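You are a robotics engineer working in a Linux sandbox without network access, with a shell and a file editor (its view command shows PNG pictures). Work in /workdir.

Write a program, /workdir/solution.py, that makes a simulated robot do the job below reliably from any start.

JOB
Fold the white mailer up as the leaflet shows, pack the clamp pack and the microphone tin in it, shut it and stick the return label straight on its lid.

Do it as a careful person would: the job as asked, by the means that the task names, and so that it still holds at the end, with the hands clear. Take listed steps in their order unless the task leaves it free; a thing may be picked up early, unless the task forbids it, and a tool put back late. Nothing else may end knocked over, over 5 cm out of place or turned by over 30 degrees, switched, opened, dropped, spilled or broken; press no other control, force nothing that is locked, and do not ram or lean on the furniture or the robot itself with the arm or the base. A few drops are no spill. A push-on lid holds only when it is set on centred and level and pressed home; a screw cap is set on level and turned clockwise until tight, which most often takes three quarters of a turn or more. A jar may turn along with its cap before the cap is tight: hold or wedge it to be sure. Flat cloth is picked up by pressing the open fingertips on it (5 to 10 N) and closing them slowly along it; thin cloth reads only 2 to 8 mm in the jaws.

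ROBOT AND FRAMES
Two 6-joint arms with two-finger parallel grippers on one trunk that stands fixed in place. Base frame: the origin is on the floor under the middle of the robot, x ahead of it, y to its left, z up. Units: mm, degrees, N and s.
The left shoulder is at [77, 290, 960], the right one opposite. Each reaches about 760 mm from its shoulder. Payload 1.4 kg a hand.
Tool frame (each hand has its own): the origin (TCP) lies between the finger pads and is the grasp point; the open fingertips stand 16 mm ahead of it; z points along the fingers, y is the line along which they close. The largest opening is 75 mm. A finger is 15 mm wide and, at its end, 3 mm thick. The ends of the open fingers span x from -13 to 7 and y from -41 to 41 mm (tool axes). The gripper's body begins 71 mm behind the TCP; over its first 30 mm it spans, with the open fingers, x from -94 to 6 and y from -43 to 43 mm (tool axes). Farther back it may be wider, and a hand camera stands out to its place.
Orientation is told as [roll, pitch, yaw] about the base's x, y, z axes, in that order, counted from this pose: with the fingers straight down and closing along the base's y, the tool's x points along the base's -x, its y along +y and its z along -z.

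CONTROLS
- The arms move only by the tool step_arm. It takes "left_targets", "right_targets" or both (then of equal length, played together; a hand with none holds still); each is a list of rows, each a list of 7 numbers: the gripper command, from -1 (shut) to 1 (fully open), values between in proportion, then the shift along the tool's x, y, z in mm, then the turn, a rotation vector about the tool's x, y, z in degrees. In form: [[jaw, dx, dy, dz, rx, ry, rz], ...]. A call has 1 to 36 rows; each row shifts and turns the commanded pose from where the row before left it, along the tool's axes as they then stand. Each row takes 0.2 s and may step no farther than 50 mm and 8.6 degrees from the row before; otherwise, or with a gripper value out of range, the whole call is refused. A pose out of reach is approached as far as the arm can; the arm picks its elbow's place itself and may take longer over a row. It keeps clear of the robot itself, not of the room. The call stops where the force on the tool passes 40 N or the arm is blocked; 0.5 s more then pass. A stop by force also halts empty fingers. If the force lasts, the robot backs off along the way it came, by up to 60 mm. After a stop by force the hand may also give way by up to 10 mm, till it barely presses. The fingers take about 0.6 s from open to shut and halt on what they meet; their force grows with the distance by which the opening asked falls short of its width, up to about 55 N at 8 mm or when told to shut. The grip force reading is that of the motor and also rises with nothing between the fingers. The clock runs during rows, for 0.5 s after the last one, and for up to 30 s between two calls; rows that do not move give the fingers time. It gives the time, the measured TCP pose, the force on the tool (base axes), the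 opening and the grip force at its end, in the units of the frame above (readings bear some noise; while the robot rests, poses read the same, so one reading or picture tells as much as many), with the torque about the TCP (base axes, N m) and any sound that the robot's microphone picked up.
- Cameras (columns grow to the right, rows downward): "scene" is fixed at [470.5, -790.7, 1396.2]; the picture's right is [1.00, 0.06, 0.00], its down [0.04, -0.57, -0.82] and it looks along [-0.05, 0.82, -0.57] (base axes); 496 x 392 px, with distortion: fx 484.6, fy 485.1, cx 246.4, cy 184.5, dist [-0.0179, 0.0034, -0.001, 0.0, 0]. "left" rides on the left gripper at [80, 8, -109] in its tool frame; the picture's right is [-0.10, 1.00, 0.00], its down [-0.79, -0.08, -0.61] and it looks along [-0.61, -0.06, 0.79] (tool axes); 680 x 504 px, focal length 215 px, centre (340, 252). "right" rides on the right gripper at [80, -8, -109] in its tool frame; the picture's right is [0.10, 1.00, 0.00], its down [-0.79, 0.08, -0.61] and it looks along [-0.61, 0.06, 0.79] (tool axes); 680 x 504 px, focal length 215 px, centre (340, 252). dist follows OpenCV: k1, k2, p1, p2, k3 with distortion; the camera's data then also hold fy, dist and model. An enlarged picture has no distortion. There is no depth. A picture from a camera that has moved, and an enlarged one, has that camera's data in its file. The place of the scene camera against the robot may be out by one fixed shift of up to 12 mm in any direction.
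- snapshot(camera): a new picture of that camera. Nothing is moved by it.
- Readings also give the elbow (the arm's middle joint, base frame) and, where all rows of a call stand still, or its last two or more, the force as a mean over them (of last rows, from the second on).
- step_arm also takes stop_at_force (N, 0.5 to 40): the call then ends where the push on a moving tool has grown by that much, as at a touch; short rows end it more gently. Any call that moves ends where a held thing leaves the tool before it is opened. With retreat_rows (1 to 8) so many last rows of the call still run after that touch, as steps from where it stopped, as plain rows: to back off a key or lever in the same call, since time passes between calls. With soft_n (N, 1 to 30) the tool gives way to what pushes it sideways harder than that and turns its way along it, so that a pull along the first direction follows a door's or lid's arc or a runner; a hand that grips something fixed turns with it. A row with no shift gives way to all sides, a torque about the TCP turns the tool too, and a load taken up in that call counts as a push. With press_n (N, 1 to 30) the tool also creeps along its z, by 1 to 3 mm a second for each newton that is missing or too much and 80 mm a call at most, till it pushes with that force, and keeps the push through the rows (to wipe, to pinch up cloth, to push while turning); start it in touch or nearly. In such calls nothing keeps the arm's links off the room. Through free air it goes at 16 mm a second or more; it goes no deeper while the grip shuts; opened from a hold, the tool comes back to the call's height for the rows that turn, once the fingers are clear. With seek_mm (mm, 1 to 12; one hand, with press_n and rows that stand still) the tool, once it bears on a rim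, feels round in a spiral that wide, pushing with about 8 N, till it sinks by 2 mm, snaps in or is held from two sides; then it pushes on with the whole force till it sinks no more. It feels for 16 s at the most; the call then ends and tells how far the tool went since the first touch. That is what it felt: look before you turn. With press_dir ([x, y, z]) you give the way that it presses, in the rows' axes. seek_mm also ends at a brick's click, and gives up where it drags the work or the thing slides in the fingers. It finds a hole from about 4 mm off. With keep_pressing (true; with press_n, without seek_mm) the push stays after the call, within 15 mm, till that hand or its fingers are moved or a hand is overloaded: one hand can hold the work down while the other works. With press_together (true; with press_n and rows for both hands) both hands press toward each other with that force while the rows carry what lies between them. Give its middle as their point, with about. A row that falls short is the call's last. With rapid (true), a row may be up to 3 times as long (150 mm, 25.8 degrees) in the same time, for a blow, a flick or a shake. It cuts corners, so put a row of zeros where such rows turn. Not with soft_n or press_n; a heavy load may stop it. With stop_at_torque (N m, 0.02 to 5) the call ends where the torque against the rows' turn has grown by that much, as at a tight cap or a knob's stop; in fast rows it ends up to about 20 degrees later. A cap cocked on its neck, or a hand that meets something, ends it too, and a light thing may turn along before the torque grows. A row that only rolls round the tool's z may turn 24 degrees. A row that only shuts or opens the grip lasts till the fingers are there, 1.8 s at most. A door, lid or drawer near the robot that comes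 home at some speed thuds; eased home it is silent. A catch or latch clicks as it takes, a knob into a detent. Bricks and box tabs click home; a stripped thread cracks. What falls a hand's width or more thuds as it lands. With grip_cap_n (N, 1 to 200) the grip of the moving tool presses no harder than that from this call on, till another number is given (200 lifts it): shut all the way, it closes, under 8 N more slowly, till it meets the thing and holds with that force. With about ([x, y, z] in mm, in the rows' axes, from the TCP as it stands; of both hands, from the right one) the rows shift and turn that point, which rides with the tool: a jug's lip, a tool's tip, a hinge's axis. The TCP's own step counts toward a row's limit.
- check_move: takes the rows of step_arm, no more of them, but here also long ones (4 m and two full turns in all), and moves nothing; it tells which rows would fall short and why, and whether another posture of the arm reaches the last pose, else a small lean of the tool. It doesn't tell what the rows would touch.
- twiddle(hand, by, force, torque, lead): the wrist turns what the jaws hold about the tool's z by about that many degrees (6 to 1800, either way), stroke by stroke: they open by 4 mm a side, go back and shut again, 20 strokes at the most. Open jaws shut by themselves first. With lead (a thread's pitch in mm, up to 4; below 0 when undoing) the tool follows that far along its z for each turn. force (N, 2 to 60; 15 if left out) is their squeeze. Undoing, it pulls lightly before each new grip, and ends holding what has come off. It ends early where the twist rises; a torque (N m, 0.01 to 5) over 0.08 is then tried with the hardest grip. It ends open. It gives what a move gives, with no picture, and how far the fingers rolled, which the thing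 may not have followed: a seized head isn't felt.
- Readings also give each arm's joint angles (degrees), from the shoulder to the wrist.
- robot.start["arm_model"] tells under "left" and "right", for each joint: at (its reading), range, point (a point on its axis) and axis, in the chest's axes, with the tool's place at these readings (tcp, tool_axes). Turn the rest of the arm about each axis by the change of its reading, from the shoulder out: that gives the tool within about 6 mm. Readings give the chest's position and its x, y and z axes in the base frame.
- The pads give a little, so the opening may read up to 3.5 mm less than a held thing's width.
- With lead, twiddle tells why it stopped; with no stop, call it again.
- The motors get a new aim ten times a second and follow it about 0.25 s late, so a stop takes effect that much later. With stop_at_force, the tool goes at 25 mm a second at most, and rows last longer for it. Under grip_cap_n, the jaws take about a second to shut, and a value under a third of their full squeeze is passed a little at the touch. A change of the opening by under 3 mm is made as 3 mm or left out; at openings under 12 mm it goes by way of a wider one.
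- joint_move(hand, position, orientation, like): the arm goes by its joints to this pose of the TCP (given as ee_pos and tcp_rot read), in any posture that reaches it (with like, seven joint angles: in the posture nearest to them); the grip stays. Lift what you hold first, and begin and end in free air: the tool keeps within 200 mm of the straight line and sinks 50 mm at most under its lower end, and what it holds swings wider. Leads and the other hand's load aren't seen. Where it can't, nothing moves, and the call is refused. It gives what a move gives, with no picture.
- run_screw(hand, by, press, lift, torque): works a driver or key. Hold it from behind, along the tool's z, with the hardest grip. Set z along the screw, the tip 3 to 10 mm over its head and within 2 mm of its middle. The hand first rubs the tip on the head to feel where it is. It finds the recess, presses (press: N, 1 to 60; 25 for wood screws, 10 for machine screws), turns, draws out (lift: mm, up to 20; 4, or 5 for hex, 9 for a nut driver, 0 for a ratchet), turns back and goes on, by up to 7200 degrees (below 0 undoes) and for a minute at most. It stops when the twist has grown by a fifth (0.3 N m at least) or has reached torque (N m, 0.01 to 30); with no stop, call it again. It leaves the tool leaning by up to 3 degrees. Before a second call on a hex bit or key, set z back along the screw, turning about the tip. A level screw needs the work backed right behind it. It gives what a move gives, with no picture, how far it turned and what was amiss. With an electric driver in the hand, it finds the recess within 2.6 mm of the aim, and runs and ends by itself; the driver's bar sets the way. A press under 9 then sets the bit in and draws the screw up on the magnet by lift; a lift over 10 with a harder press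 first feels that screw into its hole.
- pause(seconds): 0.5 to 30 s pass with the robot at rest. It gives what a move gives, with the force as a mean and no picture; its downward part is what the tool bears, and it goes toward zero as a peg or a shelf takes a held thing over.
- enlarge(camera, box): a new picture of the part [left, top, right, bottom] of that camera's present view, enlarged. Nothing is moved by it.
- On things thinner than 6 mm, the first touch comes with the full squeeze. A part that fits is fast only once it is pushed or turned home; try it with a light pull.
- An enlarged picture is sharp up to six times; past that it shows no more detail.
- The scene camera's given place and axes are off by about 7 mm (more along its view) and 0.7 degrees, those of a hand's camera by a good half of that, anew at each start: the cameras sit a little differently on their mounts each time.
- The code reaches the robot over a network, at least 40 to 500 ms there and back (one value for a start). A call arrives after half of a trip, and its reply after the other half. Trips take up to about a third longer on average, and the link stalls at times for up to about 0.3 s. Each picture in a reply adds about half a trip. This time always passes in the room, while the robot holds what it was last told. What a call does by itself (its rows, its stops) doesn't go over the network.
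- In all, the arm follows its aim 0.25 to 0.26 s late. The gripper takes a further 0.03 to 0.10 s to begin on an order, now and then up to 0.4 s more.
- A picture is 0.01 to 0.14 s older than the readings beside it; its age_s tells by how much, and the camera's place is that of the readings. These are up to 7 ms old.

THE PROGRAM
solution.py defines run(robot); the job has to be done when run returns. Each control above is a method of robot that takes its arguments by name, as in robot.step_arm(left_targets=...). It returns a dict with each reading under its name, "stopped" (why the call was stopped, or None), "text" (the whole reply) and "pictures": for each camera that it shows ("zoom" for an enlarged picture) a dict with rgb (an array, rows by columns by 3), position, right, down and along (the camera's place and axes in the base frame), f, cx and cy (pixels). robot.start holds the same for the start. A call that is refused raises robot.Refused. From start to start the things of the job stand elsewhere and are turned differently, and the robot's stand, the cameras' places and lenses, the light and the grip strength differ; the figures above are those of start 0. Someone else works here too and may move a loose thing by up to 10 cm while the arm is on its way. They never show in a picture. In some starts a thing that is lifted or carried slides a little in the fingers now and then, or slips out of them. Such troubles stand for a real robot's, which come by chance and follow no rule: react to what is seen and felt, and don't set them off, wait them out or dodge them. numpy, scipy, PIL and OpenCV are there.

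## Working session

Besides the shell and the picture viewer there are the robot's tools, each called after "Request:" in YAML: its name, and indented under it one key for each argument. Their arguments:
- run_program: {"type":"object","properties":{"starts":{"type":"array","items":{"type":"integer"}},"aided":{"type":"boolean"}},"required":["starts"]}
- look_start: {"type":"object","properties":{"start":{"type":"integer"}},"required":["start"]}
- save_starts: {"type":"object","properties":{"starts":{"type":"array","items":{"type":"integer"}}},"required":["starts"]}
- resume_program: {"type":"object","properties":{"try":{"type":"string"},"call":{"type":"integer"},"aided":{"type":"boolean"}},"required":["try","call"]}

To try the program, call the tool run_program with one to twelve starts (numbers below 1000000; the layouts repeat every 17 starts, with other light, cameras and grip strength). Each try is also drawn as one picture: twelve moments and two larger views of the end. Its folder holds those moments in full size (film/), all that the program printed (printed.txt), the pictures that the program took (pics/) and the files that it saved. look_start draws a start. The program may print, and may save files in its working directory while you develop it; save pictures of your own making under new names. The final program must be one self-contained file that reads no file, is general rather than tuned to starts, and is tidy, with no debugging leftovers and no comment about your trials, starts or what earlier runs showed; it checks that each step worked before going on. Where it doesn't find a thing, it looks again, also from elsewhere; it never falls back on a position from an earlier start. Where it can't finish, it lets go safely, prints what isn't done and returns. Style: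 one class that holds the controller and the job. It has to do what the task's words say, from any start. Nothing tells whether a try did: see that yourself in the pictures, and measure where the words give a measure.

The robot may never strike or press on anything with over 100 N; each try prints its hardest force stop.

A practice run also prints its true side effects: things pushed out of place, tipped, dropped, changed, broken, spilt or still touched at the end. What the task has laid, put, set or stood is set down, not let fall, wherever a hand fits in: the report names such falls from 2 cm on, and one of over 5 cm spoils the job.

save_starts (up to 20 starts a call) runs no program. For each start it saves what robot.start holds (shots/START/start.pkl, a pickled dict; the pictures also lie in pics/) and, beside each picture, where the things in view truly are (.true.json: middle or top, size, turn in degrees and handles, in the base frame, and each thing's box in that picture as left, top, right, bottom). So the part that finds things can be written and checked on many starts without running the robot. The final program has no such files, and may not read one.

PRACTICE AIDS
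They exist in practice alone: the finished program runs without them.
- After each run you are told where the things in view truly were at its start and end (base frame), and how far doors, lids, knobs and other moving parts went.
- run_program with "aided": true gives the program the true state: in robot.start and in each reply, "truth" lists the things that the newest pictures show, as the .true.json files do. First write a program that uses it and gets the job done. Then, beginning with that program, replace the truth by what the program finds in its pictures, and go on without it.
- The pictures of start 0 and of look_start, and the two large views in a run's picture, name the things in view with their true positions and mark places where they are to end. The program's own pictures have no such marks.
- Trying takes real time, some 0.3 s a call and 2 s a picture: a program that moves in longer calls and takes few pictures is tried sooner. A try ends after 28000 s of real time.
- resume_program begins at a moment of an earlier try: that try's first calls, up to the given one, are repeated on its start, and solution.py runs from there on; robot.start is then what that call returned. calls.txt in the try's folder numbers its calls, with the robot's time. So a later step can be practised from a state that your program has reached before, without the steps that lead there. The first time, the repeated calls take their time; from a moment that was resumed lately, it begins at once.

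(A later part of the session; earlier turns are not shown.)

```bash
cd /workdir && cat dev/core.py
```

```text
import re
from contextlib import suppress
from functools import partial
from itertools import islice, product
from operator import itemgetter

import numpy as np
import cv2
from scipy.ndimage import distance_transform_edt
from scipy.optimize import least_squares
from scipy.spatial.transform import Rotation

HANDS = ('left', 'right')
SIDE = {'left': 1, 'right': -1}
OTHER = {'left': 'right', 'right': 'left'}
JOINTS = [0, 1, 3, 4, 5, 6]
DOWN = np.diag([-1.0, 1.0, -1.0])
TIP = np.array([1.0, 0.0, 16.0])
STIFFNESS = np.array([80.0, 80.0, 80.0, 10.0, 10.0, 10.0])
TABLE = 740.0
CARD = 3.0
OPEN = 75.0
LID_TOP = 58.0
THING_TOP = 760.5
LABEL_TOP = 815.5
PACKING_LEAN = 29.0
TUCK_JAW = 38.0
TUCK_BEND = 110.0
HALF_OUTLINE = [(260.3, 0), (260.3, 46), (258.8, 53.5), (254, 61.2), (246.5, 66.1), (239, 67.6), (210, 67.6), (209.5, 73.1),
                (202.5, 73.2), (185.5, 120.4), (154.2, 120.4), (141.4, 112.6), (130.8, 104.6), (122.1, 96.1), (116, 87.3),
                (113, 80.2), (107, 81.3), (105.6, 102.7), (91.3, 127.6), (59.2, 127.7), (55, 123.6), (53.3, 123.6), (53.3, 141.4),
                (49.1, 141.8), (45.9, 202.5), (10.3, 202.5), (7.8, 205.6), (-7.8, 205.6), (-10.3, 202.5), (-45.9, 202.5),
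                (-49.1, 141.8), (-53.3, 141.4), (-53.3, 123.6), (-55, 123.6), (-59.2, 127.7), (-91.3, 127.6), (-105.6, 102.7),
                (-107, 81.3), (-109, 80.8), (-109, 11), (-103.4, 9.4), (-99.4, 5.4), (-98, 0)]
OUTLINE = np.array(HALF_OUTLINE + [(u, -v) for u, v in HALF_OUTLINE[-2:0:-1]])

UP = np.array([0.0, 0.0, 1.0])
CELL = 3.0
MAP = np.stack(np.meshgrid(np.arange(60, 820, CELL), np.arange(-570, 571, CELL), TABLE, indexing='ij'), -1)[:, :, 0]

# The panels of the blank, lying flat: u runs from the front wall to the lid and v to the left.
# name: (the panel that it hangs on, a point of its crease, the way it extends from there, its outline)
PANELS = {
    'base': (None, (0, 0), (0, 0), [(51.4, 83.3), (-51.4, 83.3), (-51.4, -83.3), (51.4, -83.3)]),
    'front': ('base', (-51.4, 0), (-1, 0), [(-51.4, 80.8), (-109, 80.8), (-109, -80.8), (-51.4, -80.8)]),
    'back': ('base', (51.4, 0), (1, 0), [(108.6, 80.8), (51.4, 80.8), (51.4, -80.8), (108.6, -80.8)]),
    'lid': ('back', (108.6, 0), (1, 0), [(208.5, 73.1), (108.6, 73.1), (108.6, -73.1), (208.5, -73.1)]),
    'flap': ('lid', (208.5, 0), (1, 0), [(260.3, 46), (254, 61.2), (239, 67.6), (208.5, 67.6), (208.5, -67.6), (239, -67.6),
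                                         (254, -61.2), (260.3, -46)])}
for hand, side in SIDE.items():
    for name, parent, crease, outline in (
            ('front ear', 'front', 80, [(-55, 80), (-55, 124), (-59.2, 127.7), (-91.3, 127.6), (-105.6, 102.7), (-107, 80)]),
            ('back ear', 'back', 80, [(107, 80), (105.6, 102.7), (91.3, 127.6), (59.2, 127.7), (55, 124), (55, 80)]),
            ('outer', 'base', 83.3, [(53.3, 83.3), (53.3, 140.3), (-53.3, 140.3), (-53.3, 83.3)]),
            ('top', hand + ' outer', 140.3, [(49.1, 140.3), (49.1, 147.1), (-49.1, 147.1), (-49.1, 140.3)]),
            ('inner', hand + ' top', 147.1, [(49, 147.1), (45.9, 202.5), (-45.9, 202.5), (-49, 147.1)]),
            ('wing', 'lid', 71.7, [(203, 71.7), (185.5, 120.4), (154.2, 120.4), (130.8, 104.6), (116, 87.3), (110, 71.7)])):
        PANELS[hand + ' ' + name] = (parent, (0, side * crease), (0, side), [(u, side * v) for u, v in outline][::side])

# name: (its outline from above, the weights of red, green and blue that bring it out)
RECTANGLE = np.array([(1, 1), (-1, 1), (-1, -1), (1, -1)]) / 2
THINGS = {'clamp pack': (RECTANGLE * (56, 40), (1.6, 0, -1.6)),
          'microphone tin': (24 * np.array([(np.cos(a), np.sin(a)) for a in np.radians(range(0, 360, 10))]), (-5, 3, 2)),
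          'return label': (RECTANGLE * (85, 60), (0, 0, 1.1))}


def turn(x=0.0, y=0.0, z=0.0):
    """The rotation matrix of a rotation vector in degrees."""
    return Rotation.from_rotvec([x, y, z], degrees=True).as_matrix()


def turn_of(R):
    """The rotation vector, in degrees, of a rotation matrix."""
    return Rotation.from_matrix(R).as_rotvec(degrees=True)


def unit(v):
    return np.asarray(v, float) / np.linalg.norm(v)


class MailerJob:
    def __init__(self, robot):
        self.robot = robot
        self.state = robot.start
        self.arm = {h: self.read_arm(h) for h in HANDS}
        self.offset = {h: np.zeros(6) for h in HANDS}
        self.command = {h: self.reading(h) for h in HANDS}
        self.goal = {h: self.full(self.tip(h)) for h in HANDS}
        self.jaw = {h: self.state[h + '_grip_width'] for h in HANDS}
        self.given_mount = {}
        for h in HANDS:
            p, R = self.reading(h)
            cp, cR = self.given_camera(self.state['pictures'][h])
            self.given_mount[h] = (R.T @ (cp - p), R.T @ cR)
        self.mount = dict(self.given_mount)
        self.white, self.lens = {}, {}
        for camera, picture in self.state['pictures'].items():
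            rgb = cv2.blur(picture['rgb'], (3, 3))
            self.white[camera] = np.median(rgb[rgb[..., 2] >= np.percentile(rgb[..., 2], 97)], axis=0).astype(np.float32)
            self.lens[camera] = dict(zip('pR', self.given_camera(picture)), size=np.array(rgb.shape[1::-1]),
                                     **{key: picture[key] for key in ('f', 'cx', 'cy')})
        self.box_p, self.box_R = np.zeros(3), np.eye(3)
        self.angle = dict.fromkeys(PANELS, 0.0)
        self.rim = self.blank_edges()
        self.carries = np.array([[self.hangs_on(b, a) for b in PANELS] for a in PANELS])
        self.grips = {}
        self.clicks = 0
        self.adrift = set()
        self.views = []
        self.room = None

    def call(self, control, **arguments):
        try:
            reply = getattr(self.robot, control)(**arguments)
        except self.robot.Refused as refusal:
            raise RuntimeError(str(refusal))
        self.clicks += 'click' in reply['text']
        return reply

    # ---------------------------------------------------------------- kinematics

    def read_arm(self, hand):
        model = self.state['arm_model'][hand]
        chest = np.array(self.state['chest position'])
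        axis = np.array([unit(a) for a in np.array(model['axis'])[JOINTS]])
        low, high = np.array(model['range'])[JOINTS].T
        return dict(at=np.array(model['at'])[JOINTS], low=low, high=high, axis=axis,
                    point=np.array(model['point'])[JOINTS] + chest,
                    cross=np.array([np.cross(np.eye(3), a) for a in axis]), tcp=np.array(model['tcp']) + chest,
                    tool=Rotation.from_matrix(np.array(model['tool_axes']).T).as_matrix())

    def chain(self, hand, q):
        """The TCP's pose and the joints' points and axes at these joint angles."""
        arm = self.arm[hand]
        R, t = np.eye(3), np.zeros(3)
        points, axes = [], []
        for K, a, p, d in zip(arm['cross'], arm['axis'], arm['point'], np.radians(q - arm['at'])):
            points.append(R @ p + t)
            axes.append(R @ a)
            M = np.eye(3) + np.sin(d) * K + (1 - np.cos(d)) * K @ K
            t = t + R @ (p - M @ p)
            R = R @ M
        return R @ arm['tcp'] + t, R @ arm['tool'], np.array(points), np.array(axes)

    def solve(self, hand, p, R, q):
        """Joint angles near q for a TCP pose, and by how many mm the pose is missed."""
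        arm = self.arm[hand]
        for _ in range(60):
            pq, Rq, points, axes = self.chain(hand, q)
            e = np.r_[p - pq, 150 * np.radians(turn_of(R @ Rq.T))]
            miss = np.linalg.norm(e)
            if miss < 0.05:
                break
            J = np.hstack([np.cross(axes, pq - points), 150 * axes]).T
            dq = np.degrees(J.T @ np.linalg.solve(J @ J.T + (20 + miss) * np.eye(6), e))
            new = np.clip(q + dq * min(1, 25 / np.abs(dq).max()), arm['low'], arm['high'])
            if np.abs(new - q).max() < 0.005:
                break
            q = new
        return q, miss

    def margin(self, hand, q):
        return min((q - self.arm[hand]['low']).min(), (self.arm[hand]['high'] - q).min())

    def joints(self, hand):
        return np.array(self.state[hand + '_joint angles'])[JOINTS]

    def reading(self, hand):
        R = Rotation.from_euler('xyz', self.state[hand + '_tcp_rot'], degrees=True).as_matrix() @ DOWN
        return np.array(self.state[hand + '_ee_pos']), R

    def corrected(self, hand, p, R, q, offset):
        """The true TCP pose that belongs to a pose and joint angles as they are read."""
        p0, R0 = self.chain(hand, q)[:2]
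        p1, R1 = self.chain(hand, q + offset)[:2]
        return p + p1 - p0, R1 @ R0.T @ R

    def tip(self, hand):
        """The true pose of the point between the fingertips."""
        p, R = self.corrected(hand, *self.reading(hand), self.joints(hand), self.offset[hand])
        return p + R @ TIP, R

    # ---------------------------------------------------------------- motion

    def track(self, hand, poses, step, swing, spare=1.0):
        """The TCP commands, row by row, that take the fingertips through these true poses, or None.

        A pose is a place and an orientation; the force and torque that the tips are to exert and the opening may follow.
        In the poses themselves the joints have to stay `spare` degrees from their limits.
        """
        p0, R0, W0 = self.goal[hand]
        jaw0 = self.jaw[hand]
        q = self.joints(hand) + self.offset[hand]
        out = []
        for pose in poses:
            p1, R1, W1 = self.full(pose)
            jaw1 = pose[3] if len(pose) > 3 else jaw0
            w = turn_of(R0.T @ R1)
            rows = np.linalg.norm(w) / swing + np.linalg.norm(W1 - W0) / 5
            n = max(1, int(np.ceil(max(rows, np.linalg.norm(p1 - p0) / step))))
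            for s in np.arange(1, n + 1) / n:
                p, R, W = p0 + s * (p1 - p0), R0 @ turn(*(s * w)), W0 + s * (W1 - W0)
                q, miss = self.solve(hand, p - R @ TIP, R, q)
                points, axes = self.chain(hand, q)[2:]
                torques = np.cross(axes, (p - points) / 1000) @ W[:3] + axes @ W[3:]
                aim = q - self.offset[hand] + np.degrees(torques / STIFFNESS)
                if miss > 1.0 or min(self.margin(hand, aim), self.margin(hand, q) + 1) < (spare if s == 1 else 1):
                    return None
                out.append((*self.chain(hand, aim)[:2], jaw0 + s * (jaw1 - jaw0)))
            p0, R0, W0, jaw0 = p1, R1, W1, jaw1
        return out

    @staticmethod
    def full(pose):
        load = pose[2] if len(pose) > 2 else []
        return np.array(pose[0], float), pose[1], np.r_[load, np.zeros(6 - len(load))]

    def rows(self, aims, longest=1):
        """The rows that take the hands' commands through a list of aims, and for each row the aim that it leads to."""
        rows, index, command = {h: [] for h in aims[0]}, [], dict(self.command)
        for k, aim in enumerate(aims):
            steps = {h: (p - command[h][0], turn_of(command[h][1].T @ R)) for h, (p, R, _) in aim.items()}
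            parts = 1 + int(max(max(np.linalg.norm(d) / 48, np.linalg.norm(w) / 8.5) for d, w in steps.values()) / longest)
            for h, (d, w) in steps.items():
                for i in range(parts):
                    R = command[h][1] @ turn(*(w * i / parts))
                    row = np.r_[np.clip(aim[h][2] / 37.5 - 1, -1, 1), R.T @ d / parts, w / parts]
                    rows[h].append([round(float(x), 5) for x in row])
                command[h] = aim[h][:2]
            index += [k] * parts
        return rows, index

    def hindrance(self, hand, poses):
        """What keeps the hand from going through these poses; empty if nothing does."""
        aims = self.track(hand, poses, 40, 8)
        if aims is None:
            return 'out of reach'
        rows = self.rows([{hand: aim} for aim in aims[::-1 - len(aims) // 36][::-1]], longest=100)[0]
        text = self.call('check_move', **{hand + '_targets': rows[hand]})['text']
        return text if 'short' in text else ''

    def reaches(self, hand, poses):
        return self.track(hand, poses, 40, 8, spare=6) is not None and not self.hindrance(hand, poses)

    def off_body(self, hand, poses):
        """These poses, with the hand leaning away from the robot by as much as keeps it off the robot's body."""
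        if any(min(p[0], p[0] - 130 * R[0, 2]) < 265 and p[2] < TABLE + 200 for p, R, *_ in poses):
            for lean in range(0, 19, 3):
                leaning = [(p, turn(y=lean) @ R, *more) for p, R, *more in poses]
                hindrance = self.hindrance(hand, leaning)
                if hindrance == 'out of reach':
                    break
                if 'body' not in hindrance:
                    if lean: self.log('   dodge', hand, lean)  # dev
                    return leaning
        return poses

    def move(self, left=None, right=None, jaw=None, step=30.0, swing=7.0, rest=0, **options):
        """Take the fingertips of one hand or both through lists of true poses; raises RuntimeError if they are stopped."""
        self.jaw.update(jaw or {})
        paths = {h: self.off_body(h, poses) for h, poses in zip(HANDS, (left, right)) if poses is not None}
        tracks = {h: self.track(h, poses, step, swing) for h, poses in paths.items()}
        if any(t is None for t in tracks.values()):
            raise RuntimeError('a pose is out of reach')
        still = {h: (*self.command[h], self.jaw[h]) for h in HANDS}
        aims = [{h: t[min(k, len(t) - 1)] if t else still[h] for h, t in tracks.items()}
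                for k in range(max(map(len, tracks.values())) + rest)]
        goals = {**self.goal, **{h: self.full(path[-1]) for h, path in paths.items() if path}}
        while aims:
            rows, index = self.rows(aims)
            done = index[36] if len(index) > 36 else len(aims)
            self.state = self.call('step_arm', **{h + '_targets': r[:np.searchsorted(index, done)] for h, r in rows.items()}, **options)
            stop = self.state['stopped'] or ''.join(re.findall('.*out of reach.*', self.state['text']))
            if not stop:
                for h, (p, R, width) in aims[done - 1].items():
                    self.command[h], self.jaw[h] = (p, R), width
                aims = aims[done:]
                continue
            row = re.search(r'row (\d+)', stop)
            done = index[min(int(row.group(1)), len(index)) - 1] if row else 0
            short = re.search(r'short by ([\d.]+) mm and ([\d.]+) degrees', stop)
            near = not self.state['stopped'] and short and float(short.group(1)) < 12 and float(short.group(2)) < 7
            for h in HANDS if self.state['stopped'] else rows:
                self.command[h], self.goal[h] = aims[done][h][:2] if near else self.reading(h), self.full(self.tip(h))
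                self.jaw[h] = aims[done].get(h, still[h])[2]
                self.adrift.add(h)
            if not near and 'left the tool' not in stop:
                raise RuntimeError(stop)
            aims = [{**still, **aim} for aim in aims[done + bool(near):]]
        self.goal = goals

    def anchor(self, hand):
        """After a stop the commanded pose is known only roughly; in free air, set it outright."""
        if hand in self.adrift:
            p, R = self.command[hand]
            with suppress(RuntimeError):
                self.state = self.call('joint_move', hand=hand, position=p.tolist(), like=list(self.state[hand + '_joint angles']),
                                       orientation=Rotation.from_matrix(R @ DOWN).as_euler('xyz', degrees=True).tolist())
                self.adrift.discard(hand)

    def go(self, hand, *poses, jaw=None, **options):
        self.move(**{hand: list(poses)}, jaw=None if jaw is None else {hand: jaw}, **options)

    def settle(self, hand, p, R, within=1.0, tries=3):
        """Bring the fingertips to a pose, making up for the joints' friction."""
        for _ in range(tries):
            error = p - self.tip(hand)[0]
            if np.linalg.norm(error) < within:
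                break
            self.go(hand, (self.goal[hand][0] + error, R, self.goal[hand][2]), rest=1)

    def guide(self, hand, poses):
        """Go from pose to pose, aiming beyond each by as much as the fingertips have been trailing."""
        lag = self.goal[hand][0] - self.tip(hand)[0]
        for p, *rest in poses:
            lag = np.clip(lag, -35, 35)
            self.go(hand, (p + lag, *rest), step=7, rest=1)
            lag = lag + 0.7 * (p - self.tip(hand)[0])

    def touch(self, hand, p, R, load):
        """The end of a path that comes gently onto a surface at p and then leans on it with this load."""
        load = self.full((p, R, load))[2]
        way = unit(load[:3])
        return ([(p - d * way, R) for d in (14, 9, 6, 4, 2, 0)] + [(p, R, load * f / np.linalg.norm(load[:3])) for f in (1, 2, 3, 3)]
                + [(p, R, load)])

    def width(self, hand):
        return self.state[hand + '_grip_width']

    def at(self, u, v, z):
        """The place in the room of a point in the mailer's frame, z above the table."""
        return self.box_p + self.box_R @ np.array([u, v, z], float)

    def local(self, p):
        return self.box_R.T @ (p - self.box_p)

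    # ---------------------------------------------------------------- cameras

    @staticmethod
    def given_camera(picture):
        axes = np.c_[picture['right'], picture['down'], picture['along']]
        return np.array(picture['position']), Rotation.from_matrix(axes).as_matrix()

    def camera(self, hand):
        p, R = self.tip(hand)
        return p + R @ (self.mount[hand][0] - TIP), R @ self.mount[hand][1]

    def look(self, camera, box=None):
        """A new picture, with the camera's pose as well as it is known."""
        if box is None:
            reply = self.call('snapshot', camera=camera)
        else:
            reply = self.call('enlarge', camera=camera, box=[int(round(b)) for b in box])
        picture = dict(next(iter(reply['pictures'].values())), camera=camera)
        picture['p'], picture['R'] = self.given_camera(picture)
        if camera != 'scene':
            picture['p'], picture['R'] = self.camera(camera)
        self.on_look(camera, picture, reply)
        return picture

    @staticmethod
    def project(picture, points):
        X = (np.asarray(points, float) - picture['p']) @ picture['R']
        return np.array([picture['cx'], picture['cy']]) + picture['f'] * X[..., :2] / np.maximum(X[..., 2:], 1.0)

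    @staticmethod
    def sample(image, uv):
        uv = (uv - 0.5).astype(np.float32)
        return cv2.remap(image, uv[..., 0], uv[..., 1], cv2.INTER_LINEAR, borderMode=cv2.BORDER_CONSTANT,
                         borderValue=(np.nan,) * 4)

    @staticmethod
    def rim_points(outline, step=6.0):
        """Points along a closed outline, with their outward normals."""
        points, normals = [], []
        for a, b in zip(outline, np.roll(outline, -1, 0)):
            length = np.linalg.norm(b - a)
            if length >= 7:
                t = (b - a) / length
                n = max(1, int((length - 4) / step))
                for s in (np.arange(n) + 0.5) / n * (length - 4) + 2:
                    points.append(a + t * s)
                    normals.append([t[1], -t[0]])
        return np.array(points), np.array(normals)

    def fit_blank(self, picture, reaches=(30, 20, 12, 6, 4, 3, 3)):
        """The pose of the flat blank in the camera's axes, from its outline, and the number of points that fit."""
        R, t = picture['R'].T @ self.box_R, picture['R'].T @ (self.box_p - picture['p'])
        rgb = cv2.GaussianBlur(picture['rgb'].astype(np.float32), (0, 0), 0.7)
        rim, normal = self.rim_points(OUTLINE)
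        outward = np.c_[normal, np.zeros(len(rim))]
        f, centre = picture['f'], np.array([picture['cx'], picture['cy']])

        def pixel(X):
            return centre + f * X[:, :2] / np.maximum(X[:, 2:], 1.0)

        for reach in reaches:
            facing = (((-R.T @ t)[:2] - rim) * normal).sum(1) > 0
            P = np.c_[rim, np.where(facing, 0.0, CARD)]
            X = P @ R.T + t
            uv = pixel(X)
            n = (pixel(X + np.cross([0, 0, 1], outward) @ R.T) - uv) @ np.array([[0, -1], [1, 0]])
            n *= (np.sign(((pixel(X + outward @ R.T) - uv) * n).sum(1)) / (np.linalg.norm(n, axis=1) + 1e-9))[:, None]
            s = np.arange(-reach - 3, reach + 3.01, 0.5)
            strip = self.sample(rgb, uv[:, None] + s[None, :, None] * n[:, None])
            red, blue = strip[..., 0], strip[..., 2]
            fall = np.nan_to_num(blue[:, 4:-8] - blue[:, 8:-4])
            inside, outside = blue[:, :-12], blue[:, 12:]
            valid = (outside < 0.5 * inside) & (outside < 0.62 * red[:, 12:]) & (inside > 0.55 * red[:, :-12]) & (inside > 50)
            k = (fall * valid * np.exp(-0.5 * (s[6:-6] / reach) ** 2)).argmax(1)
            i = np.arange(len(k))
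            good = (fall[i, k] * valid[i, k] > 15) & (X[:, 2] > 20) & (k > 0) & (k < fall.shape[1] - 1)
            if good.sum() < 20:
                return R, t, 0
            k = np.clip(k, 1, fall.shape[1] - 2)
            a, b, c = fall[i, k - 1], fall[i, k], fall[i, k + 1]
            shift = s[6:-6][k] + 0.5 * np.clip(0.5 * (a - c) / np.minimum(a - 2 * b + c, -1e-3), -1, 1)
            seen, n, P = (uv + n * shift[:, None])[good], n[good], P[good]
            for _ in range(6):
                X = P @ R.T + t
                r = ((seen - pixel(X)) * n).sum(1)
                g = f * np.c_[n / X[:, 2:], -(n * X[:, :2]).sum(1) / X[:, 2] ** 2]
                J = np.c_[np.cross(X, g), g]
                w = 1 / (1 + (r / max(0.5, reach / 6)) ** 2)
                dx = np.linalg.solve(J.T @ (J * w[:, None]) + np.diag([1e3] * 3 + [1e-2] * 3), J.T @ (w * r))
                M = Rotation.from_rotvec(dx[:3]).as_matrix()
                R, t = M @ R, M @ t + dx[3:]
        return R, t, int((np.abs(r) < 1).sum())

    # ---------------------------------------------------------------- calibration

    def stance(self, hand, p, lean=0.0, side=0.0, roll=0.0):
        """An orientation whose fingers lean away from the shoulder by `lean` and point to the left by `side`."""
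        away = p - self.arm[hand]['point'][0]
        return turn(z=np.degrees(np.arctan2(away[1], away[0]))) @ turn(side, -lean) @ turn(z=roll) @ DOWN

    def park(self, hand):
        return np.array([250.0, 330.0 * SIDE[hand], 985.0]), DOWN

    def view_blank(self):
        """Views of the flat blank in many postures: the picture, the readings and the blank's pose in the camera's axes."""
        views = []
        middle = np.clip(self.box_p, [320, -40, TABLE], [440, 40, TABLE])
        for h, s in SIDE.items():
            for u, v, z, lean, side, roll in ((-20, 90, 130, 5, 0, 20), (10, 20, 120, 25, -15, -70), (0, 40, 90, 15, 20, -85),
                                              (0, 90, 100, 0, 0, 0), (30, 30, 130, 30, 0, 10), (30, 20, 90, 20, -15, 75),
                                              (20, 70, 110, 10, 15, 85), (0, 20, 80, 15, 0, 30)):
                p = middle + [u, s * v, z]
                poses = ((p, self.stance(h, p, lean + more, s * side, s * roll)) for more in (0, 8, 16))
                pose = next((pose for pose in poses if self.reaches(h, [pose])), None)
                if pose:
                    self.go(h, pose, jaw=0, rest=1)
                    picture = self.look(h)
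                    R, t, n = self.fit_blank(picture)
                    if n > 60:
                        views.append((picture, *self.reading(h), self.joints(h), R, t))
            self.go(h, self.park(h), step=40)
        return views

    def calibrate(self):
        """Find the joints' offsets, the hand cameras' mounts and the blank's pose from views of the blank, and map the table."""
        def errors(x, batches):
            out = [x[:24] * np.tile([1.5] * 3 + [0.6] * 3 + [0.2] * 3 + [1.5] * 3, 2), 0.02 * x[24:]]
            for h, y in zip(HANDS, (x[:12], x[12:24])):
                self.offset[h] = y[:6] + [0, 0, 0.7, -1.6, 0, 0]
                self.mount[h] = (self.given_mount[h][0] + y[6:9], turn(*y[9:]) @ self.given_mount[h][1])
            for (box_p, box_R, views), y in zip(batches, x[24:].reshape(-1, 3)):
                self.box_p, self.box_R = box_p + [y[0], y[1], 0], turn(z=y[2]) @ box_R
                for picture, p, R, q, R_seen, t_seen in views:
                    h = picture['camera']
                    p, R = self.corrected(h, p, R, q, self.offset[h])
                    M = self.box_R @ R_seen.T @ (R @ self.mount[h][1]).T
                    out.append(np.r_[self.box_p - M @ R @ (self.mount[h][0] + self.mount[h][1] @ t_seen) - p, 3 * turn_of(M)])
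                    picture['R'] = self.box_R @ R_seen.T
                    picture['p'] = self.box_p - picture['R'] @ t_seen
            return np.concatenate(out)

        known = dict(self.offset), dict(self.mount)
        views = self.view_blank()
        batches = self.views + [(self.box_p, self.box_R, views)]
        fit = least_squares(errors, np.zeros(24 + 3 * len(batches)), loss='soft_l1', f_scale=2.0, args=(batches,))
        misses = np.linalg.norm(errors(fit.x, batches)[len(fit.x):].reshape(-1, 6), axis=1)[-len(views):]
        self.log('calibrated on %d views to' % len(views), np.sort(misses)[-4:], fit.x[:24])
        fitting = [view for view, miss in zip(views, misses) if miss < 5]
        if min(sum(view[0]['camera'] == h for view in fitting) for h in HANDS) < 5:
            self.offset, self.mount = known
            raise RuntimeError('the views of the blank do not agree')
        self.views.append((*batches[-1][:2], fitting))
        for h in HANDS:
            self.goal[h] = self.full(self.tip(h))
        self.survey([view[0] for view in fitting] + [self.look(h) for h in HANDS])

    def facing(self, fingers, camera):
        """The orientation with the fingers along one direction and the camera toward another (mailer's axes)."""
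        z = unit(fingers)
        x = unit(camera - (camera @ z) * z)
        return self.box_R @ np.c_[x, np.cross(z, x), z]
```

```bash
cd /workdir && cat dev/fold.py
```

```text
    # ---------------------------------------------------------------- poses in the mailer's frame

    def pose(self, place, R, force=(0, 0, 0), lever=(0, 0, 0)):
        """A pose of the tips from a place and a force in the mailer's axes; the force acts `lever` away from them."""
        force = self.box_R @ np.array(force, float)
        return self.at(*place), R, np.r_[force, np.cross(self.box_R @ np.array(lever, float) / 1000, force)]

    def turned(self, R, w):
        return self.box_R @ turn(*w) @ self.box_R.T @ R

    def slanted(self, hand, outward, back, roll=0.0):
        """The hand leans to its own side and toward the front; its camera faces the front, or with roll 90 that side."""
        return self.box_R @ turn(-SIDE[hand] * outward) @ turn(y=-back) @ turn(z=-SIDE[hand] * roll) @ DOWN

    def roomy(self, near, far):
        """A lean toward the robot, which has to be the less the nearer to it the mailer lies."""
        return np.interp(self.box_p[0], [340, 375], [near, far])

    def aside(self, hand, *rolls):
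        """Put the hand out of the way, turned to each of these rolls in turn; with no roll its camera overlooks the mailer."""
        self.go(hand, *[self.pose((-10, SIDE[hand] * 210, 135), self.slanted(hand, 20, 5, roll)) for roll in rolls], step=40, rest=1)
        self.anchor(hand)

    def outside(self, panel, spot, angles, behind=4.0):
        """Where a fingertip stands that touches the outside of a panel at a spot of the flat blank, and the way it pushes."""
        M, t = self.frame(panel, angles)
        return M @ np.r_[spot, CARD / 2 - behind] + t, M[:, 2]

    def stiffness(self, hand, way):
        """The force per millimetre with which the arm resists a push along this direction."""
        points, axes = self.chain(hand, self.joints(hand))[2:]
        levers = np.cross(axes, (self.tip(hand)[0] - points) / 1000) @ way
        return 1e-3 / (levers ** 2 / STIFFNESS).sum()

    def sweep(self, hand, path, stops, force, most=10.0):
        """Push a panel through these angles, the harder the more the fingertip lags; path(angle) is place, way, orientation."""
        for a, b in zip(stops, stops[1:] + stops[-1:] * 2):
            steps = [path(angle) for angle in np.linspace(a, b, int(abs(b - a) / 12) + 2)[1:]]
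            self.go(hand, *[(*self.pose(place, R, force * way), *jaw) for place, way, R, *jaw in steps], step=15, rest=1)
            way = self.box_R @ steps[-1][1]
            lag = (self.goal[hand][0] - self.tip(hand)[0]) @ way
            if b == stops[-1]: self.say('sweep %.0f %.1fN lag %.0f' % (b, force, lag), hand)  # dev
            if any(np.linalg.norm(self.goal[h][0] - self.tip(h)[0]) > 24 + 8 * (h == hand) for h in HANDS):
                raise RuntimeError('the mailer gave way instead of its crease')
            if b == stops[-1] and lag < 3:
                break
            force = np.clip(force + 0.9 * lag * self.stiffness(hand, way), 0, most)
        return force

    def hold(self, hand, u, v, R, force=18.0, jaw=0.0):
        """Press the mailer to the table with shut fingertips."""
        down = self.touch(hand, *self.pose((u, v, CARD), R, -force * UP))
        self.go(hand, self.pose((u, v, 100), R), down[0], jaw=jaw, rest=1)
        self.settle(hand, *down[0], within=3, tries=1)
        self.confirm(hand)
        self.go(hand, *down[1:])

    def lift(self, hand, height=100.0):
        p, R = self.tip(hand)[0], self.goal[hand][1]
        self.go(hand, (p, R), (np.r_[p[:2], TABLE + height], R))

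    # ---------------------------------------------------------------- the flat blank

    def steer(self, target, press):
        """Slide the flat blank to a place and square to the robot, caged between two fingertips in opposite corners."""
        yaw = turn_of(self.box_R)[2]
        route = self.route(target, np.clip(yaw, -60, 60))
        above, paths, ends = {}, {}, {}
        for h in HANDS:
            flip = SIDE[h] * np.array([1 if (yaw > 0) == (abs(yaw) > 12) else -1, 1, 0])
            places = [self.at(*(flip * c)) for c in ((72, 150, 0), (70, 140, 0), (68, 132, 0), (62, 131, 0))]
            places += [p + R @ (flip * [56, 130, 0]) for p, R in route]
            for lean, roll in product((5, 12, -8, 20, -20, 28, 36, 44), (0, -80 * SIDE[h], 80 * SIDE[h])):
                poses = [(p + [0, 0, 1], self.stance(h, p, lean, 0, roll), press * np.r_[0.55 * unit(p - last + [0, 0, -1e-3])[:2], -1])
                         for p, last in zip(places, places[:1] + places)]
                above[h] = [(poses[0][0] + [0, 0, z], poses[0][1]) for z in (90, 16)]
                if self.reaches(h, above[h] + poses + [(poses[-1][0] + [0, 0, 70], poses[-1][1])]):
                    break
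            paths[h], ends[h] = self.touch(h, *poses[0]) + poses[1:], poses[-1]
        self.move(**above, jaw=dict.fromkeys(HANDS, 0), rest=1)
        for h in HANDS:
            self.settle(h, *above[h][-1], within=2.5)
        self.confirm(*HANDS)
        self.move(**paths, rest=1)
        for _ in range(2):
            self.say('steered', *HANDS)
            lag = {h: (ends[h][0] - self.tip(h)[0]) * [1, 1, 0] for h in HANDS}
            if 4 < max(map(np.linalg.norm, lag.values())) < 45:
                self.move(**{h: [(self.goal[h][0] + lag[h], *ends[h][1:])] for h in HANDS}, step=8, rest=1)
        self.move(**{h: [(self.tip(h)[0] + [0, 0, z], self.goal[h][1]) for z in (0, 12, 70)] for h in HANDS}, rest=1)

    def prise(self, hand, edge, out, camera, tilt=42.0, land=(7.0, 0.0)):
        """Raise a panel that lies on the table: one finger bears on the card past the crease, the other lifts the edge."""
        edge, out, camera = np.r_[edge, 0.0], np.r_[out, 0.0], np.r_[camera, 0.0]
        axis = np.cross(out, UP)

        def on_toe(R, place, angle, force):
            lever = turn(*(angle * axis)) @ (out * OPEN / 2)
            return self.pose(place - lever, self.turned(R, angle * axis), force, lever)

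        def on_heel(R, angle, width, press, share=0.9):
            lever = turn(*(angle * axis)) @ (-out * width / 2)
            return self.pose(edge - width * out + CARD * UP - lever, self.turned(R, angle * axis), -press * UP, share * lever)

        start = edge + land[0] * out + land[1] * camera
        for lean in (0.35, 0.45, 0.25, 0.15):
            R = self.facing(-lean * camera - UP, camera)
            down = self.touch(hand, *on_toe(R, start, -8, -4 * UP))
            down += [on_toe(R, edge - 2 * out, a, -f * UP - out) for a, f in ((-8, 4), (-3, 6))]
            if not self.hindrance(hand, down + [on_heel(R, -2.3, OPEN, 20, 0.2), on_heel(R, tilt, OPEN, 20), on_heel(R, tilt - 3, OPEN, 0)]):
                break
        self.go(hand, on_toe(R, start + 60 * UP, -8, 0 * UP), down[0], jaw=OPEN, rest=1, grip_cap_n=200)
        self.settle(hand, *down[0], within=1.5, tries=2)
        self.confirm(hand)
        press = min(30, 98 * self.stiffness(hand, UP))
        self.go(hand, *down[1:], on_heel(R, -2.3, OPEN, press, 0.2), step=5)
        self.go(hand, jaw=0, rest=2, grip_cap_n=0.43 * press)
        width = self.width(hand)
        self.say('pinch %.2f %.0fN %.0fN' % (lean, press, self.state[hand + '_grasp_force']), hand)
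        self.go(hand, *[on_heel(R, a, width, press) for a in np.r_[4, np.linspace(11, tilt, 5)]], swing=8.3)
        self.say('tilt %.0fN' % self.state[hand + '_grasp_force'], hand)
        self.go(hand, (*on_heel(R, tilt - 5, OPEN, 8), OPEN), jaw=self.width(hand) + 3, grip_cap_n=200, rest=1)
        p, tilted = on_heel(R, tilt - 6, OPEN, 0)[:2]
        self.go(hand, (p, tilted), (p + 60 * UP, R))

    # ---------------------------------------------------------------- walls and ears

    def raise_front(self):
        self.aside('right', 45)
        self.hold('left', 22, 42, self.slanted('left', 39, 0, 90), 26)
        R = self.slanted('right', 27, self.roomy(0, 8), 85)

        def wall(angle):
            edge, way = self.outside('front', (-109, -45), {'front': angle}, 2)
            face = self.outside('front', (-51.4 - 43, -45), {'front': angle})[0]
            return (edge - [0, 0, 16], unit(way + [0.4, 0, 0]), R) if angle < 75 else (face, way, R)

        self.go('right', self.pose((-105, -50, 70), R), self.pose((-120, -46, 30), R), self.pose((-120, -46, 14), R), jaw=0, rest=1)
        self.go('right', self.pose((-114, -46, 5), R), self.pose(wall(22)[0], R, (1.5, 0, 0)), step=5)
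        force = self.sweep('right', wall, [22, 50, 90, 115, 138], 4)
        for force in np.arange(force + 3, 28, 3.5):
            u, _, z = self.local(self.tip('right')[0])
            place, way, _ = wall(max(135, np.degrees(np.arctan2(z - 1.5, -51.4 - u)) + 9))
            self.go('right', self.pose(place, R, force * way), rest=2)
            self.say('flat %d' % force, 'right')
            if np.linalg.norm(self.state['right_ft_force']) > 29:
                break
        self.go('right', self.pose(place, R, force * way), rest=12)
        self.say('flat', 'right')
        self.go('right', *[self.pose(wall(a)[0], R) for a in np.linspace(145, 76, 6)], step=20)
        self.lift('right')
        self.lift('left')
        self.angle.update({'front': 95, 'left front ear': -42, 'right front ear': -42})

    def tilted(self, hand, place, R, press, back, tilt):
        """The pose of a hand that holds the mailer and has rolled it about the lower edge on that hand's side."""
        place = place + back * unit(UP - self.box_R.T @ R[:, 2])
        edge, roll = np.array([0, SIDE[hand] * 90.0, 0]), (-SIDE[hand] * tilt, 0, 0)
        return self.pose(edge + turn(*roll) @ (place - edge), self.turned(R, roll), -press * UP)

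    def by_front(self, hand, angle, press=0.0, back=0.0, tilt=0.0, lean=24.0):
        """The pose of a hand that holds the front wall at this angle."""
        R = self.turned(self.slanted(hand, lean, 0, 90), (0, angle - 90, 0))
        place = self.outside('front', (-72 - lean / 3, SIDE[hand] * (57 - 0.38 * lean)), {'front': angle}, 0)[0]
        return self.tilted(hand, place, R, press, back, tilt)

    def by_rim(self, hand, angle, press=0.0, back=0.0):
        """The pose of a hand that holds the front wall and keeps out of the way of the lid."""
        return self.by_front(hand, angle, press, back, lean=42)

    def by_ear(self, hand, angle, press=0.0, back=0.0, tilt=0.0, ear=88.0, lean=-38.0):
        """The pose of a hand that holds the back wall at this angle by its ear."""
        R = self.turned(self.slanted(hand, 90 - ear, lean), (0, -angle, 0))
        panel = hand + ' back ear'
        place = self.outside(panel, (81, SIDE[hand] * 104), {'back': angle, panel: ear}, 0)[0]
        return self.tilted(hand, place, R, press, back, tilt)

    def by_side(self, hand, angle=90.0, press=0.0, back=0.0, tilt=0.0):
        """The pose of a hand that holds the double wall on its side."""
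        R = self.slanted(hand, 0, 53)
        return self.tilted(hand, np.array([2, SIDE[hand] * 80, 33]), R, press, back, tilt)

    def grip(self, hand, by, angle, jaw=40.0):
        """Take hold of a panel; by(hand, angle) is the pose for it."""
        way = [by(hand, angle, back=back) for back in (80, 45)]
        self.go(hand, *(way if self.track(hand, way, 40, 8) else way[1:]), jaw=jaw, rest=1)
        self.settle(hand, *by(hand, angle, back=45)[:2], within=3, tries=1)
        if not self.grips:
            self.confirm(hand)
        self.go(hand, by(hand, angle), step=15, rest=1)
        self.clamp(hand, by)

    def clamp(self, hand, by):
        self.go(hand, jaw=0, rest=2)
        self.grips[hand] = by
        self.say('gripped', hand)
        if self.width(hand) < 1:
            raise RuntimeError('the fingers missed the card')

    def carry(self, hand, angle, target):
        """Slide the mailer, which this hand holds, to a place and square to the robot."""
        place = self.local(self.tip(hand)[0])
        self.box_p, self.box_R = target, np.eye(3)
        p, R = self.at(*place), self.grips[hand](hand, angle)[1]
        self.go(hand, (p, R), step=10, rest=1)
        self.settle(hand, p, R, within=4)
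        self.box_p = self.box_p + (self.tip(hand)[0] - p) * [1, 1, 0]
        self.say('carried', hand)

    def release(self, hand, angle=90.0):
        by = self.grips.pop(hand, None)
        if by:
            self.go(hand, by(hand, angle), jaw=30, rest=2)
            self.go(hand, by(hand, angle, back=45), by(hand, angle, back=80))

    def fold_ear(self, hand, end, top=180):
        side, panel = SIDE[hand], '%s %s ear' % (hand, end)
        start = self.angle[panel]
        stances = {'front': ([12, 25, 36, 36, 32], [self.roomy(9, 18), self.roomy(9, 14), 8, -5, -18], [95, 85, 35, 0, 0]),
                   'back': ([33, 33, 34, 34, 25], [3, 3, 3, 6, 10], [0, 0, 0, 0, 0])}[end]

        def ear(angle, behind=5.0):
            R = self.slanted(hand, *[np.interp(angle, [-40, 0, 60, 110, 160], a) for a in stances])
            return *self.outside(panel, (80 if end == 'back' else -73, side * 116), {**self.angle, panel: angle}, behind), R

        p, _, R = ear(start, 16)
        away = -self.box_R.T @ R[:, 2]
        self.go(hand, self.pose(p + 40 * away + 65 * UP, R), self.pose(p + 40 * away + 15 * UP, R), self.pose(p, R), jaw=0)
        self.sweep(hand, ear, [start] + [a for a in (10, 60, 120, 160) if a > start + 25] + [top], 1.5, 4)
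        p, way, R = ear(top)
        away = -self.box_R.T @ R[:, 2]
        self.go(hand, self.pose(p, R), self.pose(p - 12 * way, R), self.pose(p - 15 * way + 75 * away, R))
        self.angle[panel] = 92

    def crease_ear(self, hand, holder):
        """Bend a back ear up, which the holder offers by tilting the mailer."""
        def astride(lean, v, z, jaw):
            return *self.pose((80, SIDE[hand] * v, z), self.slanted(hand, lean, 10)), jaw

        by_ear = partial(self.by_ear, lean=10)
        self.go(holder, self.by_front(holder, 90, 1, tilt=18), rest=1)
        self.go(hand, astride(45, 160, 130, OPEN), astride(50, 138, 84, OPEN), rest=1)
        self.go(hand, astride(50, 118, 60, OPEN), astride(50, 96, 54, OPEN), step=12)
        self.go(hand, astride(45, 98, 56, 0), step=1, rest=3)
        self.say('pinched', hand)
        self.move(**{holder: [self.by_front(holder, 90, 3)], hand: [by_ear(hand, 0, ear=70)]}, step=10, swing=4, rest=1)
        self.go(hand, by_ear(hand, 0, 1, ear=102), rest=1)
        self.say('bent', hand)
        self.go(hand, by_ear(hand, 0, ear=75), by_ear(hand, 0, ear=55))
        self.go(hand, by_ear(hand, 0, ear=55), jaw=30, rest=1)
        self.go(hand, by_ear(hand, 0, back=70, ear=55))
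        self.angle[hand + ' back ear'] = 52

    def lift_back(self, hand):
        """Raise the back wall by an ear; from flat the wrist needs two grips for it."""
        start = self.angle['back']
        if start < 18:
            by_ear = partial(self.by_ear, lean=np.interp(self.box_p[0], [350, 385], [-8, 0]))
            self.grip(hand, by_ear, start, 36)
            self.go(hand, *[by_ear(hand, a, 3, ear=90) for a in np.linspace(start, 60, 8)], rest=1)
            self.say('lifted', hand)
            start = 27
            self.go(hand, *[by_ear(hand, a, ear=90) for a in np.linspace(52, start, 4)])
            self.go(hand, jaw=30, rest=2)
            self.go(hand, self.by_ear(hand, start), rest=1)
            self.clamp(hand, self.by_ear)
        else:
            self.grip(hand, self.by_ear, start, 36)
        self.go(hand, *[self.by_ear(hand, a, 3) for a in np.linspace(start, 85, 8)], rest=1)
        self.angle['back'] = 85
        self.say('swung', hand)

    def at_side(self, hand, v, z, lean, jaw, force=(0, 0), finger=-1, u=-9):
        """The pose in which one fingertip (1: the inner, -1: the outer) stands at v and z, on the hand's side of the mailer."""
        side = SIDE[hand]
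        place = np.array([u, side * v, z]) + finger * (turn(-side * lean) @ [0, side, 0]) * jaw / 2
        R = self.turned(self.slanted(hand, lean, np.interp(v, [105, 170], [30, 15])), (0, 0, 1.5 * side * min(lean, 0)))
        return *self.pose(place, R, (0, side * force[0], force[1])), jaw

    def astride(self, hand, top, inner, reach, low, force):
        """The outer fingertip leans on the outer wall, `low` above the table; the other bears on the inner wall."""
        angles = {hand + ' outer': 90, hand + ' top': top, hand + ' inner': inner}
        _, v, z = self.outside(hand + ' inner', (0, SIDE[hand] * (147.1 + reach)), angles, 1.5)[0]
        across, up = 85 - SIDE[hand] * v, z - low
        return self.at_side(hand, 85, low, np.degrees(np.arctan2(up, across)), np.hypot(across, up), force)

    def raise_side(self, hand, tilt):
        """Raise a side wall from below, while the other hand tilts the mailer, get astride it and crease its top strip."""
        side, holder = SIDE[hand], OTHER[hand]
        by, finger = self.grips[holder], partial(self.at_side, hand, finger=1, u=-16)

        def flap(outer, top, lean, jaw, force):
            p, way = self.outside(hand + ' inner', (0, side * 186), {hand + ' outer': outer, hand + ' top': top}, 3)
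            return finger(side * p[1], p[2], lean, jaw, force * way[1:] * [side, 1])

        end = 295 * np.array([np.cos(np.radians(tilt - 2)), np.sin(np.radians(tilt - 2))]) - [90, 0]
        self.go(holder, by(holder, 94, 4), by(holder, 94, 4, tilt=tilt), rest=1)
        self.say('tilted', holder)
        self.go(hand, *[finger(end[0] + v, end[1] + z, 50, 0) for v, z in ((34, 40), (22, -26), (-18, -34))], step=20)
        self.say('under', hand)
        self.move(**{holder: [by(holder, 85, 7)], hand: [finger(*((175, 28) if tilt < 15 else (140, 56)), 50, 0, (-0.5, 0.5))]},
                  step=8, swing=4, rest=1)
        self.say('down', hand)
        self.go(hand, finger(132, 62, 50, 0, (-1, 1)), finger(104, 90, 52, 0, (-1, 1)), flap(88, 20, 55, 10, 1.5), step=15)
        self.go(holder, by(holder, 92, 7))
        self.angle.update({'back': 90, hand + ' outer': 88, hand + ' top': 20, hand + ' inner': 15})
        self.say('a', hand)
        self.see([self.view(hand)], hand + ' outer')
        if self.angle[hand + ' outer'] < 50:
            raise RuntimeError('the side wall has not come up')
        self.go(hand, flap(90, 35, 58, 60, 2.5), self.astride(hand, 35, 18, 38, 34, (-4, -2)), step=10, rest=1)
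        self.say('b', hand)
        self.go(hand, self.astride(hand, 60, 25, 28, 37, (-3, -4)), self.astride(hand, 85, 20, 18, 40, (-2, -6)), swing=3, rest=2)
        self.say('d', hand)

    def catch_side(self, hand):
        """Get astride a side wall that has sprung back half rolled, and push it upright."""
        holder = OTHER[hand]
        self.go(holder, self.grips[holder](holder, 86, 7))
        self.go(hand, *[self.at_side(hand, v, z, 39, 50) for v, z in ((175, 85), (150, 55))], step=20)
        self.go(hand, *[self.at_side(hand, v, z, 39, 50, (-f, 0)) for v, z, f in ((126, 30, 0), (105, 30, 1), (88, 35, 3))], step=8)
        self.go(holder, self.grips[holder](holder, 92, 7))
        self.say('a', hand)
        self.go(hand, self.at_side(hand, 85, 43, 45, 36, (-3, 0)), step=5)
        self.say('d', hand)

    def roll_side(self, hand, tilt):
        """Roll the inner wall of a side over the ears and close the fingers on it, so that its tab drops into the slot."""
        fingers, clicks = partial(self.at_side, hand), self.clicks
        if self.angle[hand + ' top'] + self.angle[hand + ' inner'] < 45:
            self.raise_side(hand, tilt)
        else:
            self.catch_side(hand)
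        self.go(hand, self.astride(hand, 90, 40, 30, 33, (-2, -3)), fingers(88, 25, -8, 33, (-1, -1)), swing=4, rest=1)
        self.say('f', hand)
        self.go(hand, fingers(88, 24, -8, 24, (-1, 0)), fingers(88, 24, -7, 14, (-1, 0)), fingers(86, 24, -2, 10), swing=1, rest=2)
        self.say('i', hand)
        self.go(hand, fingers(85, 24, 3, 10, (0, -8)), swing=3, rest=2)
        self.say('j', hand)
        self.seat_tab(hand, clicks)
        self.angle.update({hand + ' outer': 90, hand + ' top': 84, hand + ' inner': 96})

    def seat_tab(self, hand, clicks):
        """Ease the fingers and stroke the inner wall down with them, till its tab clicks."""
        fingers = partial(self.at_side, hand)
        for jaw in (11, 10, 12):
            if self.clicks > clicks:
                break
            self.go(hand, fingers(86, 28, 0, 15), rest=2)
            self.say('eased', hand)
            self.go(hand, fingers(86, 26, 3, jaw), rest=1)
            self.say('closed', hand)
            self.go(hand, fingers(85, 18, 5, jaw, (0, -4)), step=3, rest=2)
            self.say('k', hand)

    def squeeze(self, hand):
        """Squeeze a double wall till its tab stands over the slot."""
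        self.go(hand, self.pose((-9, SIDE[hand] * 80, 24), self.slanted(hand, 1, 30)), jaw=0, rest=4, grip_cap_n=22)
        self.say('squeezed', hand)
        self.go(hand, jaw=30, rest=2, grip_cap_n=200)
        self.say('open', hand)

    def press_home(self, hand):
        """Press on the top of a double wall, so that its tab goes home in the slot."""
        side, R = SIDE[hand], self.slanted(hand, 52, 25)
        self.go(hand, self.pose((-9, side * 68, 95), R), jaw=0, rest=1)
        self.go(hand, *self.touch(hand, *self.pose((-9, side * 66, 60), R, (0, 0, -12))), jaw=0, rest=3)
        self.say('pressed', hand)
        self.lift(hand, 110)

    # ---------------------------------------------------------------- the lid

    def by_wing(self, hand, angle, press=0.0, back=0.0):
        """The pose of a hand that holds a wing of the upright lid at this angle."""
        R = self.turned(self.slanted(hand, 52, 0, 90), (0, 0, SIDE[hand] * angle))
        place = self.outside(hand + ' wing', (163, SIDE[hand] * 92), {'back': 90, hand + ' wing': angle}, 0)[0]
        return self.tilted(hand, place, R, press, back, 0)

    def by_flap(self, hand, angle, press=0.0, back=0.0):
        """The pose of a hand that holds the tuck flap of the upright lid at this angle; the lid leans back as it bends."""
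        lid = -0.14 * angle
        R = self.turned(self.slanted(hand, 30, 0, 90), (0, -angle - lid, 0))
        place = self.outside('flap', (225, SIDE[hand] * 46), {'back': 90, 'lid': lid, 'flap': angle}, 0)[0]
        return self.tilted(hand, place, R, press, back, 0)

    def crease(self, hand, by, angle):
        """Take a flat panel between the fingers, bend it to this angle and let it spring back."""
        self.grip(hand, by, 0, 50)
        self.go(hand, *[by(hand, a) for a in np.linspace(0, angle, 10)], rest=1)
        self.say('bent', hand)
        self.go(hand, *[by(hand, a) for a in np.linspace(angle - 10, angle / 2, 4)])
        self.release(hand, angle / 2)

    def fold_wing(self, hand):
        """Push a creased wing round with the front finger, the other being behind the lid, and pinch it flat."""
        side = SIDE[hand]

        def finger(u, v, jaw, force=0.0):
            return *self.pose((u + jaw / 2, side * v, 110), self.slanted(hand, np.interp(v, [50, 100], [64, 52]), 0, 90), (0, -side * force, 0)), jaw

        p, R = finger(26, 120, 44)[:2]
        self.go(hand, (p + self.box_R @ [-5, side * 25, 35], R), finger(26, 120, 44), jaw=44, rest=1)
        self.settle(hand, p, R, within=2.5, tries=2)
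        self.go(hand, finger(24, 85, 44, 0.5), finger(23, 65, 42, 2.5), finger(26, 45, 34, 2.5), step=12, rest=1)
        self.say('pushed', hand)
        self.go(hand, finger(38, 36, 20, 1), finger(48, 34, 0), step=4, rest=3)
        self.say('flat', hand)
        self.go(hand, finger(30, 42, 30), finger(28, 70, 34), finger(28, 120, 34), step=15)
        self.go(hand, (p + self.box_R @ [0, side * 40, 45], R))
        self.angle[hand + ' wing'] = 91

    def back_up(self, hand):
        """Stand two fingertips behind the back wall, the lower one on the table, so that the mailer cannot slide away."""
        side, R = SIDE[hand], self.slanted(hand, 45, 0)
        lever = np.array([0, side * 20.0, -20])
        place = np.array([64, side * 25, 2]) - lever
        self.go(hand, self.pose((90, side * 150, 120), R), self.pose((78, side * 12, 45), R), jaw=56, rest=1)
        self.settle(hand, self.at(*place) + 8 * UP, R, within=1.5, tries=2)
        self.go(hand, *self.touch(hand, *self.pose(self.local(self.goal[hand][0]) - 8 * UP, R, -8 * UP, lever))[2:], rest=1)
        self.say('block', hand)

    def corner(self, hand, lid, flap, pitch, jaw):
        """The pose with the front fingertip on the tuck flap and the other one behind or on the lid."""
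        place = self.outside('flap', (245.5, 0), {'back': 90, 'lid': lid, 'flap': flap}, 1.5)[0] + turn(y=-pitch) @ [jaw / 2, 0, 2]
        return *self.pose(place, self.turned(self.slanted(hand, 34, 0, 90), (0, -pitch, 0))), jaw

    def fold_flap(self, hand):
        """Push the creased flap down till it makes a corner with the lid, and pinch that corner."""
        start = np.array([self.angle['lid'], self.angle['flap'], max(self.angle['lid'] - 8, 0)])
        lid = max(start[0] - 8, 20)
        end = np.array([lid, TUCK_BEND - 2, lid - 24])
        p, R = self.corner(hand, *start, TUCK_JAW + 15)[:2]
        self.go(hand, (p + self.box_R @ [0, SIDE[hand] * 120, 25], R), (p + 25 * UP, R), jaw=TUCK_JAW + 15, rest=1)
        self.settle(hand, p + 15 * UP, R, within=2)
        self.confirm(hand)
        self.guide(hand, [self.corner(hand, *step, TUCK_JAW + 15) for step in np.linspace(start, end, 8)]
                   + [self.corner(hand, *end, TUCK_JAW + spare) for spare in (15, 7, 0)])
        self.angle.update({'lid': lid, 'flap': TUCK_BEND})
        self.say('pinched', hand)

    def lead_in(self, hand):
        """Lower the lid by that corner, the wrist turning with it, and watch that the flap passes inside the front wall."""
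        place, jaw, aim, flap = (self.box_p, self.box_R), TUCK_JAW, self.angle['lid'], 0
        while True:
            self.see([self.view(hand)], 'lid', 'flap', play=24)
            self.say('lid %d' % aim, hand)
            lid = self.angle['lid']
            flap = max(self.angle['flap'], flap - 4) if lid > 58 else self.angle['flap']
            if lid > 64 and flap > 98 and self.tip(hand)[0][2] < TABLE + 90:
                return
            if flap < (96 if lid > 58 else 80) or aim > 76:
                raise RuntimeError('the flap does not go into the mailer')
            if flap < np.interp(lid, [30, 45, 55, 62], [106, TUCK_BEND, TUCK_BEND, 102]):
                jaw -= 3
            steps = aim + np.array([5, 10] if lid < 42 else [3] if lid > 50 and flap < 104 else [4])
            self.box_p, self.box_R = place
            self.guide(hand, [self.corner(hand, step, TUCK_BEND + 4, step - 24, jaw) for step in steps])
            self.angle.update({'lid': lid + steps[-1] - aim, 'flap': flap})
            aim = steps[-1]

    def on_lid(self, hand, angle, press=0.0):
        place = self.outside('lid', (158.6, SIDE[hand] * 42), {'back': 90, 'lid': angle}, 2)[0]
        return self.pose(place, self.slanted(hand, 30, 8), -press * UP)

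    def press_lid(self, hand, other=None):
        """Set the fingertips on the lid, so that the other hand can let go of it, and press it home."""
        p, R, load = self.on_lid(hand, self.angle['lid'], 4)
        self.go(hand, (p + self.box_R @ [10, SIDE[hand] * 20, 50], R), *self.touch(hand, p, R, load), jaw=0, rest=1)
        self.say('taken', hand)
        if other:
            p, R = self.tip(other)[0], self.goal[other][1]
            self.go(other, (p - 15 * R[:, 2], R, [], 45), (p - 45 * R[:, 2] + 35 * UP, R), step=10)
        for press in (6, 10, 15):
            self.go(hand, self.on_lid(hand, 90, press), step=5, rest=2)
            self.say('press', hand)
        self.lift(hand, 130)
        self.angle.update({'lid': 90, 'flap': 88})
```

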